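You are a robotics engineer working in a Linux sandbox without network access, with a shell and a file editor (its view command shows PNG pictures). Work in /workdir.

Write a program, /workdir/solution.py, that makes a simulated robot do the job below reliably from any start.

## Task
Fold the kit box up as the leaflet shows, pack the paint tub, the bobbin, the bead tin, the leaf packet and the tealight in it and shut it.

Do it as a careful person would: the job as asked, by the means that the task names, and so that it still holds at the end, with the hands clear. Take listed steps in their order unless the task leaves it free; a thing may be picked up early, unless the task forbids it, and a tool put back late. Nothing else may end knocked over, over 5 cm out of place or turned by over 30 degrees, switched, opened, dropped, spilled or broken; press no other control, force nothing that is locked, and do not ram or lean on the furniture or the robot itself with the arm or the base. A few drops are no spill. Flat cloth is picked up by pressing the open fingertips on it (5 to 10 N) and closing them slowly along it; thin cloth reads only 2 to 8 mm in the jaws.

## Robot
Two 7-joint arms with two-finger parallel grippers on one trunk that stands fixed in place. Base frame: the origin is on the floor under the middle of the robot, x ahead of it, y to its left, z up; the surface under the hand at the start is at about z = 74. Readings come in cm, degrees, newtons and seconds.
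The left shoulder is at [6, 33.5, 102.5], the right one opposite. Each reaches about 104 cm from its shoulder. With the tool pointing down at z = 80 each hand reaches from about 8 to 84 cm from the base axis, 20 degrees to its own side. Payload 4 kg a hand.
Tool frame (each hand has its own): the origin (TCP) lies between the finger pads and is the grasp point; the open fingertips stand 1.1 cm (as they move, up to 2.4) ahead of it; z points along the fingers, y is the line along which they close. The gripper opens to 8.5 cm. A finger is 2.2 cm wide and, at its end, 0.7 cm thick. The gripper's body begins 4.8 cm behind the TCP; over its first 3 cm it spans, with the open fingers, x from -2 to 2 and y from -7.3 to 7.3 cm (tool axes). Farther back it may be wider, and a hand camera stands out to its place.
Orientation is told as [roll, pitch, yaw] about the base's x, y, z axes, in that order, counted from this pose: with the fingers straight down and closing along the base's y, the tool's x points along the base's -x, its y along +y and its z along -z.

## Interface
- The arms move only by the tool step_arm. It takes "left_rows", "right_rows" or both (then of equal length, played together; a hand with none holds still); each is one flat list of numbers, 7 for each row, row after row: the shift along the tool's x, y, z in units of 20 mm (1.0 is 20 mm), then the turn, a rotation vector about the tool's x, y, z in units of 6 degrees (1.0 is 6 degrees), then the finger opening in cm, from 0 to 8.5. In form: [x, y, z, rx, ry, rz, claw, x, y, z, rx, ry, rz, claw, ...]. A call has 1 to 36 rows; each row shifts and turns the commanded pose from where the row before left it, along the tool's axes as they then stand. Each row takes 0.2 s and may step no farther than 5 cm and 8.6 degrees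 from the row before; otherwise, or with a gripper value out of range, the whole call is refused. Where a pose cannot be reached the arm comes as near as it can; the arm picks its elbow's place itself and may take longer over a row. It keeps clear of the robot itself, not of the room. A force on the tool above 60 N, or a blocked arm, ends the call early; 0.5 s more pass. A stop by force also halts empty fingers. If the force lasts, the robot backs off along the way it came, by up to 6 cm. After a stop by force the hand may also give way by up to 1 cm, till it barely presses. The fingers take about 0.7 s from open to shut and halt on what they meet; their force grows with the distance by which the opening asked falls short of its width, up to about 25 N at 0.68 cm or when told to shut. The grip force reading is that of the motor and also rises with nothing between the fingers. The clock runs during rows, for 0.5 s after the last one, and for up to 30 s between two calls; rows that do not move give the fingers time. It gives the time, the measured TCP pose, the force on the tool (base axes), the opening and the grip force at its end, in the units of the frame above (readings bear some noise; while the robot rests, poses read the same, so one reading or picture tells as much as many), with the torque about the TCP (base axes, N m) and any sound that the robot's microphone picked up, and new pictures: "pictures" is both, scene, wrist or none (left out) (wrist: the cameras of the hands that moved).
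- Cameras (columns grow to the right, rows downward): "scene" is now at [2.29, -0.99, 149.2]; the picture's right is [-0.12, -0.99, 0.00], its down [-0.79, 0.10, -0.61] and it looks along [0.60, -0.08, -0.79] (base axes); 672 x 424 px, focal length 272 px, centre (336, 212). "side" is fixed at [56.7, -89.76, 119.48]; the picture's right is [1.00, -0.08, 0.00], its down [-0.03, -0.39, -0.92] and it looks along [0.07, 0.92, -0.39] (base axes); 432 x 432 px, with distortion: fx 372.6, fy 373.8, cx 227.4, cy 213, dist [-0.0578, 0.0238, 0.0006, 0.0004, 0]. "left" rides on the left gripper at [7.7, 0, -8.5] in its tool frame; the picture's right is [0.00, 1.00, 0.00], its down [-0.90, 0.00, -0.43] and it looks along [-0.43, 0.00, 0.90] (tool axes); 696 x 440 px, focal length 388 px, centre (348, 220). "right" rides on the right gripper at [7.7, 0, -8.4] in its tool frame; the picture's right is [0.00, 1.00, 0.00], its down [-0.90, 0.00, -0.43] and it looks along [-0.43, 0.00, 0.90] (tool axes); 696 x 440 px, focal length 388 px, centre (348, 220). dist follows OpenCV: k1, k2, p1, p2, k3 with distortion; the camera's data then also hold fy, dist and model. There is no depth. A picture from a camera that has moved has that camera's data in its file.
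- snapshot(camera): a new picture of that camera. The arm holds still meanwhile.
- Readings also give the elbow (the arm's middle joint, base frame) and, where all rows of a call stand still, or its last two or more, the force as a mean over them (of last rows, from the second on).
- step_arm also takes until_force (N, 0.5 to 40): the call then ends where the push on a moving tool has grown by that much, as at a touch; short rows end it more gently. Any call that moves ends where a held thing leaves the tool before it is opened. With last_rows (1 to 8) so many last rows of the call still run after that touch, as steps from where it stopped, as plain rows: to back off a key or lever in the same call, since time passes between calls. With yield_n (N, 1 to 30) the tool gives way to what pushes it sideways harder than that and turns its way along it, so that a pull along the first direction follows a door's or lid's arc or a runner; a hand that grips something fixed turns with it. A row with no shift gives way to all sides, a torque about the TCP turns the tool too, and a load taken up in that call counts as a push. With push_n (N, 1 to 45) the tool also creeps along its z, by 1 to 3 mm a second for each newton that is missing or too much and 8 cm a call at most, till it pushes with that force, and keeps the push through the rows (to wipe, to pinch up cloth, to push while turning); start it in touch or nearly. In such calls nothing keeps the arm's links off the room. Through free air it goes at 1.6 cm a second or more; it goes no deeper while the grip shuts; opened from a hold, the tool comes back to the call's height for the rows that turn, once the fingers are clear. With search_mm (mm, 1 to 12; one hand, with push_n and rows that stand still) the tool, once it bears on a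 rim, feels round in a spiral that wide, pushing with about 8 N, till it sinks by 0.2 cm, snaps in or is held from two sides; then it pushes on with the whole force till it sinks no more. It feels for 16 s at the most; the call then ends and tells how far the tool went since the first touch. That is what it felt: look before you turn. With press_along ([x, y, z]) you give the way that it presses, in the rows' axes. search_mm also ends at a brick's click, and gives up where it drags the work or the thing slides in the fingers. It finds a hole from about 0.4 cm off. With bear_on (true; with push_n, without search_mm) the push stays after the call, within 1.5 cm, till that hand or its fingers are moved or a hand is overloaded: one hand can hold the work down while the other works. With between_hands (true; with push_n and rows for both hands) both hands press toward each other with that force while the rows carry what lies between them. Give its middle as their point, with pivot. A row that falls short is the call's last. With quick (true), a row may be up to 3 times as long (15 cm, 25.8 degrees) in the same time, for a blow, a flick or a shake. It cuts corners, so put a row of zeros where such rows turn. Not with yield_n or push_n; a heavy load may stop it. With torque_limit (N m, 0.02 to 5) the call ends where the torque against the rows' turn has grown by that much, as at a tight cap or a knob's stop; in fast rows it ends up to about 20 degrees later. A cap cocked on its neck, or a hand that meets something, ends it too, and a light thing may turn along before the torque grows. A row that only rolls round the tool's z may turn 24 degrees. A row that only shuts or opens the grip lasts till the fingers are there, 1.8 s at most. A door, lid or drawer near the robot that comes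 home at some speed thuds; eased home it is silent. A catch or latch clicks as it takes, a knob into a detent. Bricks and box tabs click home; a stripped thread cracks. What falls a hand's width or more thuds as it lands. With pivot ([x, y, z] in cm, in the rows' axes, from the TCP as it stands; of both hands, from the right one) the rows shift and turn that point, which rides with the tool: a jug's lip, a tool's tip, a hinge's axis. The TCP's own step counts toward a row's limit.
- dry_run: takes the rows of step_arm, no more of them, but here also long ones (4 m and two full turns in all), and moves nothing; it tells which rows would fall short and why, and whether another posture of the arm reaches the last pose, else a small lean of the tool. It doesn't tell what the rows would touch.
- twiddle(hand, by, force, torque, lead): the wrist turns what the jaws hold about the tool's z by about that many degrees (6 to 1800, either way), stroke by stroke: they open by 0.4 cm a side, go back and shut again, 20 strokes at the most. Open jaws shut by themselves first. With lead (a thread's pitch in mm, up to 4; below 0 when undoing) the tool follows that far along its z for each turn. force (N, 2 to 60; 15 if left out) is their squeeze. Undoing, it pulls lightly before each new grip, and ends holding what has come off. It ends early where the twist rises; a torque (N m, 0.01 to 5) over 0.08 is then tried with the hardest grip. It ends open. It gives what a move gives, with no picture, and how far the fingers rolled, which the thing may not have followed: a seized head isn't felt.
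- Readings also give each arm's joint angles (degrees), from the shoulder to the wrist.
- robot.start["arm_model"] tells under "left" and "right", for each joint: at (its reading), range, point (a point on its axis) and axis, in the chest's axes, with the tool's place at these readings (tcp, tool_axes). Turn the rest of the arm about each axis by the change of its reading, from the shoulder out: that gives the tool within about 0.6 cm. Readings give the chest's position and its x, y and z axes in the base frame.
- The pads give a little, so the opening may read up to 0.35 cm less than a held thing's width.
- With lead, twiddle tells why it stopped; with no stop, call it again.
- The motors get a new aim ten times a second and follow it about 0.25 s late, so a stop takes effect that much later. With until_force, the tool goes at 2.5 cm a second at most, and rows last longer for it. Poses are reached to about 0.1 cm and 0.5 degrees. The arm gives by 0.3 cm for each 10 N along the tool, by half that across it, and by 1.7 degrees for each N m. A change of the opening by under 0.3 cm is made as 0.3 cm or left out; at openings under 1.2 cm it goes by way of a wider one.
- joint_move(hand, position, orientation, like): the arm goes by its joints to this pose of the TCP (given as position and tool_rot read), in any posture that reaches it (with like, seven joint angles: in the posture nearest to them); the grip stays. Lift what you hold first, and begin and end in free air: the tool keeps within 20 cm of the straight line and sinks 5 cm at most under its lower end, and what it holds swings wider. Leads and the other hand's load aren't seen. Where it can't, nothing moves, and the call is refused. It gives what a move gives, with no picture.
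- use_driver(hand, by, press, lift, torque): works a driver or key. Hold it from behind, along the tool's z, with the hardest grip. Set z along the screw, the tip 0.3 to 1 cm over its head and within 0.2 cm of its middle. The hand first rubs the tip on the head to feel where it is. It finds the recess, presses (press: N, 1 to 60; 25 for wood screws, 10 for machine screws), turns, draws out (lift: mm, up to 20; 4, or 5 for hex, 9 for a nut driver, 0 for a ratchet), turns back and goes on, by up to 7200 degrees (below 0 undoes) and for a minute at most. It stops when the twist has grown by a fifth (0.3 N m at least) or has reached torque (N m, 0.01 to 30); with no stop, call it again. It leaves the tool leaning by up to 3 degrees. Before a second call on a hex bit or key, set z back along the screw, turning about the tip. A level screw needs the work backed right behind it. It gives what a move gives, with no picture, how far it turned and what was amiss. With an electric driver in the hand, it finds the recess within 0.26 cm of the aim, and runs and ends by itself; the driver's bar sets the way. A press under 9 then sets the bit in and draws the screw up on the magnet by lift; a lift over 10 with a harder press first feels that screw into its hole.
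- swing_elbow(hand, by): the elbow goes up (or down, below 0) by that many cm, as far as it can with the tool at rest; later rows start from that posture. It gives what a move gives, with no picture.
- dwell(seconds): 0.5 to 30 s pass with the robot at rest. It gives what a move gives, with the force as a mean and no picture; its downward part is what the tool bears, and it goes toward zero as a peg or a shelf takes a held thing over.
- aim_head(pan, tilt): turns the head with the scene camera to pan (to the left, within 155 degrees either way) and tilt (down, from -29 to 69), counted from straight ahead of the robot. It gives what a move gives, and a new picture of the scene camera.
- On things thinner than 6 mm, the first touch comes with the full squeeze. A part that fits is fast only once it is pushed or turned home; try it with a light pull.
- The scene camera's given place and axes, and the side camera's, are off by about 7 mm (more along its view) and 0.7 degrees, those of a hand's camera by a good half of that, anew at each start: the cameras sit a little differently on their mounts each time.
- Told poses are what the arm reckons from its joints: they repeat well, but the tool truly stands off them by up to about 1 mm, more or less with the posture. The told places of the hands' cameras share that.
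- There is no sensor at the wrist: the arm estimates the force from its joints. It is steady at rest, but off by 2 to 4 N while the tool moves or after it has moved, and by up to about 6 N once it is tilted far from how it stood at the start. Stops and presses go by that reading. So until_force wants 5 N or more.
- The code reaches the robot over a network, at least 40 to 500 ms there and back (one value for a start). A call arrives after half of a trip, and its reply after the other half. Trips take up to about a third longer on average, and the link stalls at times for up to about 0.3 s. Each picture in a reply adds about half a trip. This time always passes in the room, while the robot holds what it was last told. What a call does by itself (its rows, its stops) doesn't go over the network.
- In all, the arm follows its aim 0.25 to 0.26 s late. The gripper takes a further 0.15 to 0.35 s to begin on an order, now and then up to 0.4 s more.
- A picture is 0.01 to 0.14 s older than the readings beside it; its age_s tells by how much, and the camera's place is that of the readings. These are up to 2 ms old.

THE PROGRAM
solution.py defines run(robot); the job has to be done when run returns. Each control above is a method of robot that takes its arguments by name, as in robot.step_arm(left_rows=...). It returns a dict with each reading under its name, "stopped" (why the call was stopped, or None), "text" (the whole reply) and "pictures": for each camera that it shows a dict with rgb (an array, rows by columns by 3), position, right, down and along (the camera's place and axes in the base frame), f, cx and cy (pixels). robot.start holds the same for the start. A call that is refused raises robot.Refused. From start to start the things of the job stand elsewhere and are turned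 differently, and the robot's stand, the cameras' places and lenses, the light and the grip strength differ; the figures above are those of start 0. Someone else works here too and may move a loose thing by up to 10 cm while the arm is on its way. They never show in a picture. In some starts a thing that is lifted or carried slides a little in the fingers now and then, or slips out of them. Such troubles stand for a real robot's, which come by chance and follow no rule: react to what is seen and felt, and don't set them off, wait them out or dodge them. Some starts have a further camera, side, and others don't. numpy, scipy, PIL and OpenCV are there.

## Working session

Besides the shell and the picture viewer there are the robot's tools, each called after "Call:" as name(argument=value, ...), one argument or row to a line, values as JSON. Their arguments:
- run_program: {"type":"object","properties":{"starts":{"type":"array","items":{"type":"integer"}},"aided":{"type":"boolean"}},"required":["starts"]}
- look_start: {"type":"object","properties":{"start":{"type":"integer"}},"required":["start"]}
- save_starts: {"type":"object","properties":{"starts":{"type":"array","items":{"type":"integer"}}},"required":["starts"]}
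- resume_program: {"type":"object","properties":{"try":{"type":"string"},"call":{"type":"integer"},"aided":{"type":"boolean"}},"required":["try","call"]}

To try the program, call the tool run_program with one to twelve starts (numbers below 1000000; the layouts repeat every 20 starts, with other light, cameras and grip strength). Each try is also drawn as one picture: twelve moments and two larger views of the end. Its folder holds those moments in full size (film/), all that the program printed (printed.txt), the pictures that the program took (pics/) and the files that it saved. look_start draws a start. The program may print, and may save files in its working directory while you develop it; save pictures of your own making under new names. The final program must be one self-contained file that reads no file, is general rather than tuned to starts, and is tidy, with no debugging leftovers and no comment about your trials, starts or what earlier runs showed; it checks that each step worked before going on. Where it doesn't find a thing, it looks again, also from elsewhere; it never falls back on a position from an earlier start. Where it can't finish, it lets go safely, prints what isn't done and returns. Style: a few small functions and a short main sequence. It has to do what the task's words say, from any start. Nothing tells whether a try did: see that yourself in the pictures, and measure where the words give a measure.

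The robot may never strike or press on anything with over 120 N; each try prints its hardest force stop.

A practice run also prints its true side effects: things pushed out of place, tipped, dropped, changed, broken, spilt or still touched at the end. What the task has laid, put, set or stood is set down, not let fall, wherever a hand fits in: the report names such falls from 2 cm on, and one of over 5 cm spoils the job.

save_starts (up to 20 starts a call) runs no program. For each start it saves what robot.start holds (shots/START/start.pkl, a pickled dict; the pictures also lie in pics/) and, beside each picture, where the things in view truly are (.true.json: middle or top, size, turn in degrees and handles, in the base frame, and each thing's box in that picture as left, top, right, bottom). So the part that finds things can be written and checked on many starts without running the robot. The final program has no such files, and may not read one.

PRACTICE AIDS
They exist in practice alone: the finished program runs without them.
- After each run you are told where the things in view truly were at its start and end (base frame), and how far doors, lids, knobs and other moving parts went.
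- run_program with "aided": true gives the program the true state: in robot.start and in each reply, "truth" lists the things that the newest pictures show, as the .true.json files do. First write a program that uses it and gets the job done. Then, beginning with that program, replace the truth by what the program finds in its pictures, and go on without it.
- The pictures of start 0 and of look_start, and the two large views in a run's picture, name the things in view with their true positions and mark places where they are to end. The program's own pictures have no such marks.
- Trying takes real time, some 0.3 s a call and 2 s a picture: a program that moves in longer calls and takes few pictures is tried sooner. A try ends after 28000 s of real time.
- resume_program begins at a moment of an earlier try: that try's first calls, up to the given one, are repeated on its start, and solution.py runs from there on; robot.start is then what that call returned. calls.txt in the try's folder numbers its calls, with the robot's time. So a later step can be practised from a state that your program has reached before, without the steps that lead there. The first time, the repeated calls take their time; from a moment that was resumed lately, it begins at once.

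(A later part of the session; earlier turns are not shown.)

```bash
cd /workdir && sed -n 420,1060p sol.py
```

```text
        cell.locate()
        before = cell.box.origin
        hand.reach(shifted(goal, z=1), max(goal[2] + 4, 9))
        hand.press(shifted(goal, z=0.8), force)
        cell.track()
        if np.linalg.norm(cell.box.origin - before) < 1 and hand.force()[2] > force / 2:
            break
        hand.release()
    else:
        raise Trouble("the box could not be held down")
    yield
    hand.release()
    hand.park(goal[0])


class Panel:
    """A flat panel, worked with the side of the fingers at one point of its crease."""

    def __init__(self, name, crease, outward, length, yaw, lean_x=0.0):
        self.name, self.crease, self.outward = name, np.array(crease, float), np.array(outward, float)
        self.length, self.yaw, self.lean_x = length, yaw, lean_x
        self.table = 0.0

    def pose(self, out, up, lean=0.0, gap=0.0):
        face = -FINGER * round(tool_axes(self.yaw)[:2, 0] @ self.outward)
        lower_finger = -gap / 2 * np.sign(round(tool_axes(self.yaw, self.lean_x)[2, 1], 3))
        lean_x, lean_y = lean * self.outward + (self.lean_x, 0)
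        x, y = self.crease + out * self.outward
        return pose(x, y, self.table + up, self.yaw, lean_x, lean_y, gap, (face, lower_finger))

    def pushing(self, angle):
        """The pose in which the fingers hold the panel at this angle."""
        (cos, sin), under = unit(angle), 0.85
        if angle < 90:
            r = self.length - np.interp(angle, [40, 80], [0.4, 0])
            return self.pose(r * cos + CARD / 2 * sin, max(0.25, CARD / 2 + r * sin - under))
        r = self.length - under
        lean = np.interp(angle, [90, 130], [0, 15])
        return self.pose(r * cos + CARD / 2 * sin, CARD / 2 + r * sin - CARD / 2 * cos, lean)

    def edge(self, angle, inset):
        out, up = (self.length - inset) * unit(angle)
        return [(*(self.crease + out * self.outward + along * self.outward[::-1]), CARD / 2 + up)
                for along in np.linspace(-2.3, 2.3, 30)]

    def angle(self, hand):
        """Look from above how far the panel stands up."""
        x, y = self.crease + self.outward * (2.5, 1)
        hand.reach(pose(x, y, 12, 270 * hand.side, self.lean_x, gap=6), 12)
        return hand.cell.edge_angle(hand, self.edge, 0, 130)


def pry(hand, panel, extra=0.0):
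    """Drag a panel's free edge up by friction, so that it stays ajar. Parted fingers grip it better."""
    length, at = panel.length, partial(panel.pose, gap=2.0)
    for bite in (0.9, 1.2, 1.5):
        panel.table = 0.0
        hand.reach(at(length + 0.7, 0.7), 8)
        if not hand.touch(at(length + 0.7, -0.6)):
            raise Trouble(f"no table was felt beside the {panel.name}")
        panel.table = (hand.aim() - at(length, 0))[2]
        met = hand.touch(at(length - 1.0, 0), force=7)
        miss = (hand.aim() - at(length, 0))[:2] @ panel.outward
        if met and abs(miss) < 0.6:
            arc = [(length - bite) * unit(a) + (miss, extra * min(a / 20, 1)) for a in (0, *np.linspace(0, 50, 15))]
            hand.move(*(at(*point) for point in arc), step=0.5)
            lifted = hand.force()[:2] @ panel.outward > 4.5
            out, up = length * unit(50)
            hand.move(at(out + 1, up + extra + 0.5), at(length + 0.6, up - 0.5), step=1.5)
            if lifted:
                return
        hand.reach(at(length + 0.7, 10), 10)
        hand.cell.track()
    raise Trouble(f"the {panel.name} would not come off the table")


def fold(hand, panel, bend, least):
    """Pry a panel up and bend it well past the least angle at which it is to rest, since it springs back."""
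    angle = 0
    for bend in (bend, bend + 2, bend + 4):
        if angle < 12:
            pry(hand, panel)
        else:
            hand.reach(panel.pose(panel.length + 0.6, 3), 8)
        hand.move(panel.pose(panel.length + 0.6, 0.25), step=1.5)
        hand.move(*(panel.pushing(a) for a in (15, *np.linspace(15, bend, int(bend / 5)))), step=0.5)
        for _ in range(3):
            hand.move(*[shifted(panel.pushing(bend), *np.clip(hand.lag(), -1, 1))] * 3, step=0.3)
        back = [panel.pushing(a) for a in np.linspace(bend, 90, 7)]
        hand.move(*back, panel.pose(2.5, panel.length), panel.pose(2.5, panel.length + 3), step=1)
        angle = panel.angle(hand)
        if angle >= least:
            return
    raise Trouble(f"the {panel.name} would not stay up")


def side_panel(hand):
    return Panel(f"{hand.name} side", (0, FLOOR_Y * hand.side), (0, hand.side), 4.85, 270 * hand.side)


def floor_hold(cell, hand):
    return held_down(cell, hand, pose(0, 5 * hand.side, CARD, 270 * hand.side, 0, 22 * hand.side), 28)


def fold_sides(cell):
    for hand, holder in ((cell.right, cell.left), (cell.left, cell.right)):
        with floor_hold(cell, holder):
            fold(hand, side_panel(hand), 149, 78)
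            cell.rims -= {("side", hand.side)}
            hand.park()


def fold_ear(hand, end):
    """Swing the front (-1) or back (1) ear far inwards, so that it comes to rest square to its side.

    The hand turns along and pushes low down, or the side would tip in and the ear catch in the floor's crease.
    """
    def pushing(angle, z):
        cos, sin = unit(angle)
        x, y = EAR_X + 4.2 * cos + CARD / 2 * sin, FLOOR_Y + 0.4 - 4.2 * sin + CARD / 2 * cos
        yaw = 180 + end * (90 - max(angle, -20))
        return pose(x * end, y * hand.side, z, yaw * hand.side, min(-8 * end, 0), 10 * hand.side,
                    touch=(-FINGER * end, 0))

    hand.reach(pushing(-50, 1.7), 8)
    swing = [pushing(angle, np.interp(angle, [20, 100], [1.7, 2.6])) for angle in np.linspace(-50, 166, 32)]
    if hand.move(*swing, step=1, until_force=10):
        hand.move(*swing[-1:] * 6, *(pushing(angle, 3) for angle in np.linspace(166, 70, 7)), step=2)


def ear_edge(side, end, side_angle, angle, inset):
    points = []
    for x, inward in np.outer(np.linspace(1.5, 3.8, 30), unit(angle)):
        out, up = (4.65 - inset) * unit(side_angle) + inward * unit(side_angle + 90)
        points.append(((EAR_X + x) * end, (FLOOR_Y + out) * side, CARD / 2 + up))
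    return points


def fold_ear_pair(hand):
    """Fold both ears of one side in, and push that side upright again."""
    side, ends = side_panel(hand), (-1, 1)
    for _ in range(3):
        for end in ends:
            fold_ear(hand, end)
        hand.reach(side.pose(2.8, 4), 8)
        hand.move(*[side.pose(0.05, 4)] * 3, side.pose(1.5, 4), step=0.5)
        side_angle = side.angle(hand)
        ends = [end for end in (-1, 1)
                if hand.cell.edge_angle(hand, partial(ear_edge, hand.side, end, side_angle), -40, 140) < 81]
        if not ends:
            return
    raise Trouble(f"the {hand.name} ears would not stay in")


def fold_ears(cell):
    for hand, holder in ((cell.left, cell.right), (cell.right, cell.left)):
        with floor_hold(cell, holder):
            fold_ear_pair(hand)
            hand.park()


FRONT_Y = 4.5               # where the left hand works on the front wall


def inner_wall_point(wall, bend, r):
    """x and z on the inner wall's back, r from its crease, with the front wall up and the rest bent on."""
    point = 4.85 * unit(wall) + 0.75 * unit(wall + 0.75 * bend) + r * unit(wall + bend)
    out, up = point + CARD / 2 * unit(wall + bend - 90)
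    return -FLOOR_X - out, CARD / 2 + up


def raise_front(cell):
    """Stand the front wall up and start the two creases at its top."""
    hand = cell.left

    def finger(x, z):
        return pose(x, FRONT_Y, z, 0, touch=(-FINGER, 0))

    def at_edge(wall, bend):
        x, z = inner_wall_point(wall, bend, 4.65)
        return finger(x + 0.4, z - np.interp(wall, [35, 55], [1.2, 1.6]))

    def at_back(wall, bend, r):
        return finger(*inner_wall_point(wall, bend, r))

    pry(hand, Panel("front wall", (-12, FRONT_Y), (-1, 0), 5.7, 0), extra=0.5)
    cell.rims -= both("front")
    hand.park(-12)
    cell.track()
    hand.reach(finger(-18.7, 0.3), 8)
    hand.move(finger(-17, 0.3), step=0.5)
    hand.move(*(at_edge(*state) for state in ((2, 20), (5, 27), (9, 33), (14, 38))),
              *(at_edge(wall, 40) for wall in range(20, 61, 5)),
              *(at_back(wall, 40, 2.9) for wall in range(65, 96, 5)), step=1)
    hand.move(*(at_back(92, bend, np.interp(bend, [40, 70], [2.9, 3.6])) for bend in range(45, 76, 5)),
              *[at_back(92, 75, 3.6)] * 10, step=0.5)
    hand.move(at_back(92, 40, 3.4), at_back(70, 35, 3.4), at_back(40, 20, 3.4), finger(-17, 11), step=1.5)


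def roll_inner_wall(cell):
    """Roll the inner wall down with one finger, while the other backs the front wall."""
    hand, r = cell.left, 4.0
    wide = r + 1.5

    def far_finger(x, z, gap=wide, thickness=0.7):
        return pose(x, FRONT_Y, z, 90, gap=gap, touch=(0, -gap / 2 - thickness))

    def hanging(angle):
        cos, sin = unit(angle)
        x = -6.42 + r * sin + CARD / 2 * cos
        z = np.interp(angle, [50, 90], [4.75, 5.1]) - r * cos + CARD / 2 * sin
        return far_finger(x, z, x + np.interp(angle, [40, 70], [7.35, 7.95]), 0)

    hand.park(-12)
    cell.track()
    hand.reach(far_finger(-15, 11), 11)
    hand.move(far_finger(-14, 7.5))
    hand.move(*(far_finger(*inner_wall_point(wall, 35, 2.9)) for wall in range(45, 96, 5)),
              *(far_finger(*inner_wall_point(92, bend, np.interp(bend, [40, 85], [2.9, r + 0.6])))
                for bend in range(40, 86, 5)), step=1)
    hand.move(*map(hanging, range(88, 19, -4)), step=0.5)


def lock_front(cell):
    """Pinch and rock the two walls together, then press on their top till the tabs click into the floor."""
    hand, clicks = cell.left, cell.clicks

    def pinching(lean, width, gap=0.0):
        return pose(-7.3, FRONT_Y, 1.2, 90, -lean, gap=gap, touch=(0, width / 2))

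    for _ in range(3):
        hand.move(*[pinching(0, 2.0)] * 3)
        for rock in range(6):
            for lean in (6, -3):
                hand.move(*[pinching(lean, hand.read("grip_width"))] * 2, twist=1.5)
            if rock > 1 and hand.read("grip_width") < 1.1:
                break
        hand.grip(3)
        hand.reach(pose(-6.3, FRONT_Y, 9, 90, gap=3), 9)
        hand.grip(0)
        hand.move(pose(-6.3, FRONT_Y, WALL + 0.9, 90))
        hand.press(pose(-6.3, FRONT_Y, WALL + 0.7, 90), 18)
        hand.release()
        if cell.clicks > clicks:
            return
        hand.grip(6)
        hand.move(pose(-5.5, FRONT_Y, 9, 90, gap=6))
        hand.move(pose(-5.5, FRONT_Y, 1.2, 90, gap=6), step=0.5, until_force=12)
        hand.move(pinching(0, 3.0, 3.0), step=0.5)
    raise Trouble("the inner wall's tabs did not click")


def fold_front(cell):
    cell.left.park(-12, 0)
    with held_down(cell, cell.right, pose(4, 2, CARD, -180, 15, -22), 28):
        raise_front(cell)
        roll_inner_wall(cell)
        lock_front(cell)
        cell.left.park(8, 270)
    cell.rims |= both("tray foot", "tray top")


def pinch_front(hand, goal):
    """Take the front wall between the fingers, coming along the tool's axis."""
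    away = -8 * tool_axes(*goal[3:6])[:, 2]
    wide = goal + [0, 0, 0, 0, 0, 0, 6]
    hand.reach(shifted(wide, *away), 12)
    hand.move(wide, step=1.5)
    hand.move(goal, goal)
    hand.grip(0)
    if not 0.6 < hand.read("grip_width") < 1.4:
        raise Trouble("the front wall is not between the fingers")


def slide_box(cell, goal, x):
    """Slide the pinched box to this distance from the robot, square to it, and let it go."""
    hand = cell.left
    cell.box = Box(x, cell.box.y, 0, cell.box.table)
    hand.move(goal, step=1, twist=2)
    hand.grip(4)
    hand.move(shifted(hand.aim(), *(-8 * tool_axes(*goal[3:6])[:, 2])), step=2)


def tray_tilt(cell):
    """Look how far the tray is tipped up over its back crease."""
    def edge(tilt, inset):
        return about_back_crease(np.linspace((-5, -9.75, 4.97 - inset), (-1, -9.75, 4.97 - inset), 40), tilt)

    cell.right.reach(pose(3, -11, 20, -270, 0, -10, gap=6), 20)
    return cell.edge_angle(cell.right, edge, 0, 90)


def tip_tray(hand):
    def pushing(tilt, bite=0.55):
        return pose(*about_back_crease(np.array([-7.3 + bite, -1, 2.2]), tilt), 0, touch=(-FINGER, 0))

    hand.reach(pushing(0, -1.2), 9)
    hand.move(pushing(0, 0), pushing(0), *map(pushing, range(0, 21, 2)), step=0.5)
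    if hand.move(*map(pushing, range(24, 93, 4)), step=1, until_force=25):
        hand.move(*[pushing(92)] * 8, *(pushing(tilt, 0.3) for tilt in range(88, 55, -4)), pushing(56, -1), step=1)
    hand.move(shifted(hand.aim(), x=-2, z=2.5), step=1)


def fold_back(cell):
    """Bend the back wall's crease by tipping the tray up over it, while the lid is held flat."""
    wall = pose(-6.78, FRONT_Y, 2, 90)
    cell.locate()
    pinch_front(cell.left, wall)
    slide_box(cell, wall, LID_WORK_X)
    cell.left.park(8, 270)
    cell.right.park(-4, 0)
    with lid_hold(cell, cell.left, 1.5):
        cell.rims -= both("tray foot", "tray top")
        tip_tray(cell.right)
        if tray_tilt(cell) < 30:
            raise Trouble("the back wall's crease did not give")


def lid_hold(cell, hand, y):
    return held_down(cell, hand, pose(18.5, y, CARD, 270 * hand.side, 0, 25 * hand.side), 35)


def fold_lid_edges(cell):
    """The flap stays springy, since it is what holds the lid shut; the wings are to stand square."""
    cell.right.park(20, 0)
    for hand, holder, y in ((cell.right, cell.left, 1.5), (cell.left, cell.right, -3)):
        with lid_hold(cell, holder, y):
            if hand is cell.right:
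                hand.move(pose(27, -12, 10, 0))
                fold(hand, Panel("lid's flap", (25.4, 0), (1, 0), 4.0, 0), 100, 45)
                cell.rims -= both("flap")
                hand.park(20, -270)
            fold(hand, Panel(f"{hand.name} wing", (19.5, 9.2 * hand.side), (0, hand.side), 4.05, 270 * hand.side,
                             -10), 156, 82)
            cell.rims -= {("wing", hand.side)}
            hand.park(19)


def set_tray_down(cell):
    """Rock the tray back on to its floor, which lifts the lid."""
    def pinching(tilt):
        axes = turn(y=tilt) @ tool_axes(90, 0, 40)
        return pose(*about_back_crease(np.array([-6.78, 3, 2.6]), tilt), *tool_angles(axes, 90))

    hand = cell.left
    cell.rims, cell.tilt = both("tray foot", "tray top"), TRAY_TILT
    cell.tilt = tray_tilt(cell)
    cell.right.park(8, -270, 20)
    hand.park(8, 90, 20)
    pinch_front(hand, pinching(cell.tilt))
    hand.move(*map(pinching, np.linspace(cell.tilt, 0, 9)), step=1.5, twist=4)
    cell.tilt = 0.0
    slide_box(cell, pinching(0), PACKING_X)
    hand.park(-2, 0)
    cell.locate()


# ---------------------------------------------------------------- packing

def blobs(view, paint):
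    """The outlines of the patches that have a colour, from its purest shade to its faintest."""
    hue, saturation, value = cv2.split(cv2.cvtColor(cv2.blur(view.rgb, (3, 3)), cv2.COLOR_RGB2HSV_FULL))
    for share in (1.0, 0.8, 0.65, 0.5):
        if paint.hues:
            mask = ((hue * 1.406 - paint.hues[0]) % 360 <= np.ptp(paint.hues)) & (saturation > share * paint.purity)
        else:
            mask = (saturation < 45) & (value > share * paint.purity)
        mask = cv2.morphologyEx(mask.astype(np.uint8), cv2.MORPH_CLOSE, np.ones((3, 3)))
        for contour in cv2.findContours(mask, cv2.RETR_EXTERNAL, cv2.CHAIN_APPROX_NONE)[0]:
            hull = cv2.convexHull(contour)[:, 0]
            whole = hull.min() > 1 and (hull.max(0) < np.array(mask.shape[::-1]) - 2).all()
            if whole and cv2.contourArea(contour) > max(0.5 * cv2.contourArea(hull), 60):
                yield hull


def in_box(x, y):
    return abs(x) < FLOOR_X - 1 and abs(y) < FLOOR_Y - 1


def ground_under(cell, view, x, y):
    """The height of what a good rests on: the box's floor, the wooden table or the grey board."""
    if in_box(x, y):
        return CARD
    ring = np.array([[(x, y, BOARD) + 3.3 * np.append(unit(angle), 0) for angle in range(0, 360, 10)]])
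    return 0.0 if np.nanmedian(view.sample(view.teal, cell.box.world(ring))) < 0.2 else BOARD


def painted_part(good, band):
    """Points round a band of an upright good, from its middle, and the way that its surface faces at each."""
    ring = np.insert(unit(np.arange(0, 360, 15)).T, 2, 0, axis=1)
    outline = (np.sign(ring.round(3)) if np.ptp(good.size) else ring) * (*good.size[::-1], 0) / 2
    low, high = (outline + (0, 0, z - good.height / 2) for z in band)
    up = np.tile((0, 0, 1), (len(ring), 1))
    return np.concatenate([low, high, high, low]), np.concatenate([ring, ring, up, -up * (band[0] == 0)])


def match(cell, view, hull, good, band, roll, ground):
    """The spot at which a good, rolled over so far, best fills a patch's outline."""
    width, height = (good.height, good.size[0]) if roll == 90 else (good.size[0], good.height)
    yaws = range(0, 360, 3) if roll == 90 or np.ptp(good.size) else [None]
    turns = np.array([(turn(z=yaw or 0) @ turn(x=roll)).T for yaw in yaws])
    points, normals = (part @ turns for part in painted_part(good, band))
    eye, level, ways = cell.box.local(view.position), ground + height / 2, unit(np.arange(0, 360, 15))
    outline = cell.box.local(view.on_plane(hull, cell.box.table + level))[:, :2]
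    middles = np.tile(outline.mean(0), (len(yaws), 1))
    for _ in range(3):
        rays = points + np.insert(middles, 2, level, axis=1)[:, None] - eye
        shadows = eye[:2] + rays[..., :2] * (level - eye[2]) / rays[..., 2:]
        facing = (rays * normals).sum(-1, keepdims=True) < 0
        gaps = (outline @ ways).max(0) - np.where(facing, shadows @ ways, -99).max(1)
        middles += gaps @ np.linalg.pinv(ways)
    doubts = np.sqrt((gaps ** 2).mean(1)) + roll / 1300
    return Spot(doubts.min(), *middles[doubts.argmin()], ground, yaws[doubts.argmin()], width, height)


def sightings(cell, good, view):
    """Every spot at which a view may show a good."""
    for paint in good.paints:
        for hull in blobs(view, paint):
            x, y, _ = cell.box.local(view.on_plane(hull.mean(0), cell.box.table + 2.5))
            for roll in paint.rolls if -22 < x < 36 and -30 < y < 55 else ():
                spot = match(cell, view, hull, good, paint.band, roll, ground_under(cell, view, x, y))
                if spot.doubt < 0.6:
                    yield spot


def find_good(cell, good):
    """Look for a good from where the hand is, then from other places, and at last with the head camera."""
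    found = []
    for lookout in (None, (0, 28), (0, 5), (12, 38), (-12, 18), (14, 14)):
        if lookout:
            cell.left.reach(pose(*lookout, 22, 0, 0, 15, gap=8), 11)
        found += sightings(cell, good, *cell.look("left"))
        if found and min(found).doubt < 0.25:
            return min(found)
    found += sightings(cell, good, *cell.look("scene"))
    if not found:
        raise Trouble(f"the {good.name} is not to be seen")
    return min(found)


def in_place(good, spot):
    return np.hypot(spot.x - good.place[0], spot.y - good.place[1]) < 1.5


def finger_room(good, spots, yaw):
    """How far the open fingers beside a good would stay from the tray's walls and from the other goods."""
    spot = spots[good]
    points = np.array([(spot.x, spot.y) + along * unit(yaw) + side * (spot.width / 2 + out) * unit(yaw + 90)
                       for along in (-FINGER, 0, FINGER) for side in (-1, 1) for out in (0.5, 1.2, 1.9)])
    gaps = [abs((abs(points) - (EAR_X, FLOOR_Y)).max(1)).min() - 0.4]
    for other in set(spots) - {good}:
        offsets, way, half = points - spots[other][1:3], unit(spots[other].yaw or 0), 0.7 * np.ptp(other.size)
        offsets -= np.outer(np.clip(offsets @ way, -half, half), way)
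        gaps.append(np.linalg.norm(offsets, axis=1).min() - other.size[0] / 2)
    return min(gaps)


def choose_grip(cell, good, spots, liked_yaw):
    """A yaw that leaves the fingers room, and the least lean with which the hand gets to the good and its place."""
    def reached(x, y, yaw, lean):
        wrists = [cell.box.world([x, y, z] - 33.4 * tool_axes(yaw, *(lean * unit(yaw)))[:, 2]) for z in (1, 9)]
        return all(WRIST_REACH[0] < np.linalg.norm(wrist - LEFT_SHOULDER) < WRIST_REACH[1] for wrist in wrists)

    spot = spots[good]
    yaws = range(0, 271, 15) if spot.yaw is None else [(spot.yaw + 20) % 180 - 20 + half for half in (0, 180)]
    grips = [(yaw, lean) for lean in (0, 8, 16, 24, 32) for yaw in sorted(yaws, key=lambda yaw: abs(yaw - liked_yaw))
             if reached(spot.x, spot.y, yaw, lean) and reached(*good.place, lean)]
    if not grips:
        raise Trouble(f"the {good.name} is out of reach")
    return max(grips, key=lambda grip: min(finger_room(good, spots, grip[0]), 0.6))


def holding(x, y, ground, yaw, lean, gap):
    return pose(x, y, ground + 0.35 + FINGER * unit(lean)[1], yaw, *(lean * unit(yaw)), gap=gap)


def clasp(hand, width, frail):
    """Close on a good till it is felt. A millimetre too far already dents a frail one, so feel the way there."""
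    for squeeze in [0.09] * 5 + list(np.arange(0.1, 0.55, 0.03)) if frail else [0.3]:
        hand.grip(width - squeeze)
        if hand.read("finger_force") > 0.8:
            return True
        hand.grip(width + 0.5)
    return False


def pick(cell, good, spots, liked_yaw, least_room):
    """Look at a good from close above and grip it. Gives the hand's yaw and lean, or None."""
    hand, far = cell.left, spots[good]
    yaw, lean = choose_grip(cell, good, spots, liked_yaw)
    hand.reach(holding(far.x, far.y, CARRY_Z + 1.4, yaw, lean, 6.5), 10)
    seen = [spot for spot in sightings(cell, good, *cell.look("left")) if np.hypot(spot.x - far.x, spot.y - far.y) < 2]
    if not seen:
        return None
    near = spots[good] = min(seen)
    yaw, lean = choose_grip(cell, good, spots, yaw)
    if in_place(good, near) or finger_room(good, spots, yaw) < least_room:
        return None
    at = partial(holding, near.x, near.y, yaw=yaw, lean=lean, gap=near.width + 2.2)
    hand.move(at(CARRY_Z), at(near.z + near.height + 0.4))
    if hand.touch(at(near.z + 0.4), force=7, step=0.5) or not clasp(hand, near.width, good.frail):
        return None
    return yaw, lean


def carry(hand, good, spot, yaw, lean):
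    """Take the gripped good to its place in the box, unless it is lost on the way."""
    x, y, place_yaw = good.place
    for goal in ((spot.x, spot.y, CARRY_Z, yaw), (x, min(spot.y, 17), CARRY_Z, place_yaw), (x, y, CARRY_Z, place_yaw)):
        hand.move(holding(*goal, lean, hand.gap), step=2)
        if hand.read("finger_force") < 0.5 and not good.frail:
            return
    hand.touch(holding(x, y, CARD, place_yaw, lean, hand.gap), force=6, step=0.5)
    hand.grip(spot.width + 0.6)


def pack_goods(cell):
    """Pack the goods, and go on till a look at all of them finds each in its place."""
    hand = cell.left
    cell.right.park(8, -180, 16)
    for least_room in (0, -0.3, -1):
        spots = {good: find_good(cell, good) for good in GOODS}
        if all(in_place(*item) for item in spots.items()):
            return
        for good, extra_turn in product(GOODS, (0, 0, 60, -60)):
            if not in_place(good, spots[good]):
                grip = pick(cell, good, spots, good.place[2] + extra_turn, least_room)
                if grip:
                    carry(hand, good, spots[good], *grip)
                hand.move(shifted(hand.aim(), z=max(11 - hand.aim()[2], 0)), step=1.5)
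                spots[good] = find_good(cell, good)
        hand.reach(pose(1, 0, 15, 0, 0, 10, gap=8), 11)
    for good, spot in spots.items():
        if not in_box(spot.x, spot.y):
            raise Trouble(f"the {good.name} could not be packed")


# ---------------------------------------------------------------- shutting

def lid_point(wall, bend, r, flap=0.0, flap_r=0.0):
    """x and z on the lid's outside, with the back wall up and the lid and its flap bent on by these angles."""
    lid = wall + bend
    point = 4.95 * unit(wall) + r * unit(lid) + flap_r * unit(lid + flap) + CARD / 2 * unit(lid + flap - 90)
    return point + (FLOOR_X, CARD / 2)


def push_lid_over(hand):
    """Push the lid over from behind, till the finger lies on top of it."""
    def behind(wall, bend):
        r, sink = (13.4, 2.1) if wall + bend < 90 else (11.3, -0.2)
        x, z = lid_point(wall, bend, r)
        return pose(x, np.interp(wall + bend, [100, 150], [0, FRONT_Y]), z - sink, -180, 0, -15, touch=(-FINGER, 0))

    hand.reach(shifted(behind(22, 0), y=-14), 12)
    hand.move(behind(22, 0))
    hand.move(*(behind(wall, max(0, wall / 3 - 15)) for wall in range(25, 77, 3)),
              *(behind(min(90, 70.5 + bend / 2), bend) for bend in range(15, 61, 5)), step=1)
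    hand.move(pose(*hand.aim()[:3], -270, 0, -5))


def tuck_flap(hand):
    """One finger slides on over the lid's edge and bends the flap in, while the other presses the lid down."""
    def front_finger(x, z, lean=-10):
        return pose(x, FRONT_Y, z, -270, lean, -5, gap=5, touch=(0, 2.5))

    hand.move(*(front_finger(*lid_point(90, 65, 13.3, 53, r) + (0, 0.2)) for r in (0, 0, 0, 2)), step=0.7)
    hand.move(front_finger(-5.7, 8.7), front_finger(-4.8, 7.8), step=0.4)
    for goal in ((-4.85, 7.2), (-4.9, 6.6), (-5.2, 6.1), (-5.5, 5.7), (-6.6, 5.7), (-6.6, 5.7, 7)):
        hand.move(front_finger(*goal), step=0.4, twist=3)
        if hand.force()[2] > 14:
            break
    hand.reach(front_finger(-8, 15, 0), 15)


def lid_gapes(cell):
    """Look across the box from the left, whether any card stands in the air above it."""
    cell.left.reach(pose(-4, 12, 16, 270, 0, 30, gap=6), 12)
    cell.track()
    view, = cell.look("left")
    air = np.array([[(x, -FLOOR_Y, z) for x in np.arange(-7, 22, 0.5)] for z in np.arange(WALL + 0.8, 14, 0.5)])
    return (view.sample(view.teal, cell.box.world(air)) > 0.9).sum() > 6


def shut_box(cell):
    hand = cell.right
    for _ in range(3):
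        cell.left.park(-8, 0)
        with held_down(cell, cell.left, pose(-7.5, 8.3, WALL, 0, 0, 40), 22):
            push_lid_over(hand)
            tuck_flap(hand)
        hand.park(-6, -180, 16)
        if not lid_gapes(cell):
            return
    raise Trouble("the lid would not stay shut")


# ---------------------------------------------------------------- the job

def let_go(cell):
    """Set down what a hand holds, and lift both hands clear."""
    for hand in (cell.left, cell.right):
        try:
            hand.sync()
            if hand.read("finger_force") > 10 and hand.read("grip_width") > 0.5:
                if hand.read("grip_width") > 3:
                    hand.touch(shifted(hand.aim(), z=-hand.aim()[2]), force=6, step=0.5)
                hand.grip(min(hand.read("grip_width") + 1.5, 8.5))
            hand.move(shifted(hand.aim(), z=max(18 - hand.aim()[2], 0)), step=1.5)
        except (Trouble, cell.robot.Refused) as trouble:
            print(f"While letting go: {trouble}.")


STEPS = [survey, fold_sides, fold_ears, fold_front, fold_back, fold_lid_edges, set_tray_down, pack_goods, shut_box]


def run(robot):
    cell = Cell(robot)
    for index, step in enumerate(STEPS):
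        try:
            step(cell)
        except Exception as trouble:
            print(f"Stopped: {trouble}.")
            print("Not done:", ", ".join(rest.__name__.replace("_", " ") for rest in STEPS[index:]))
            let_go(cell)
            return
    print("The box is folded, packed and shut.")
```

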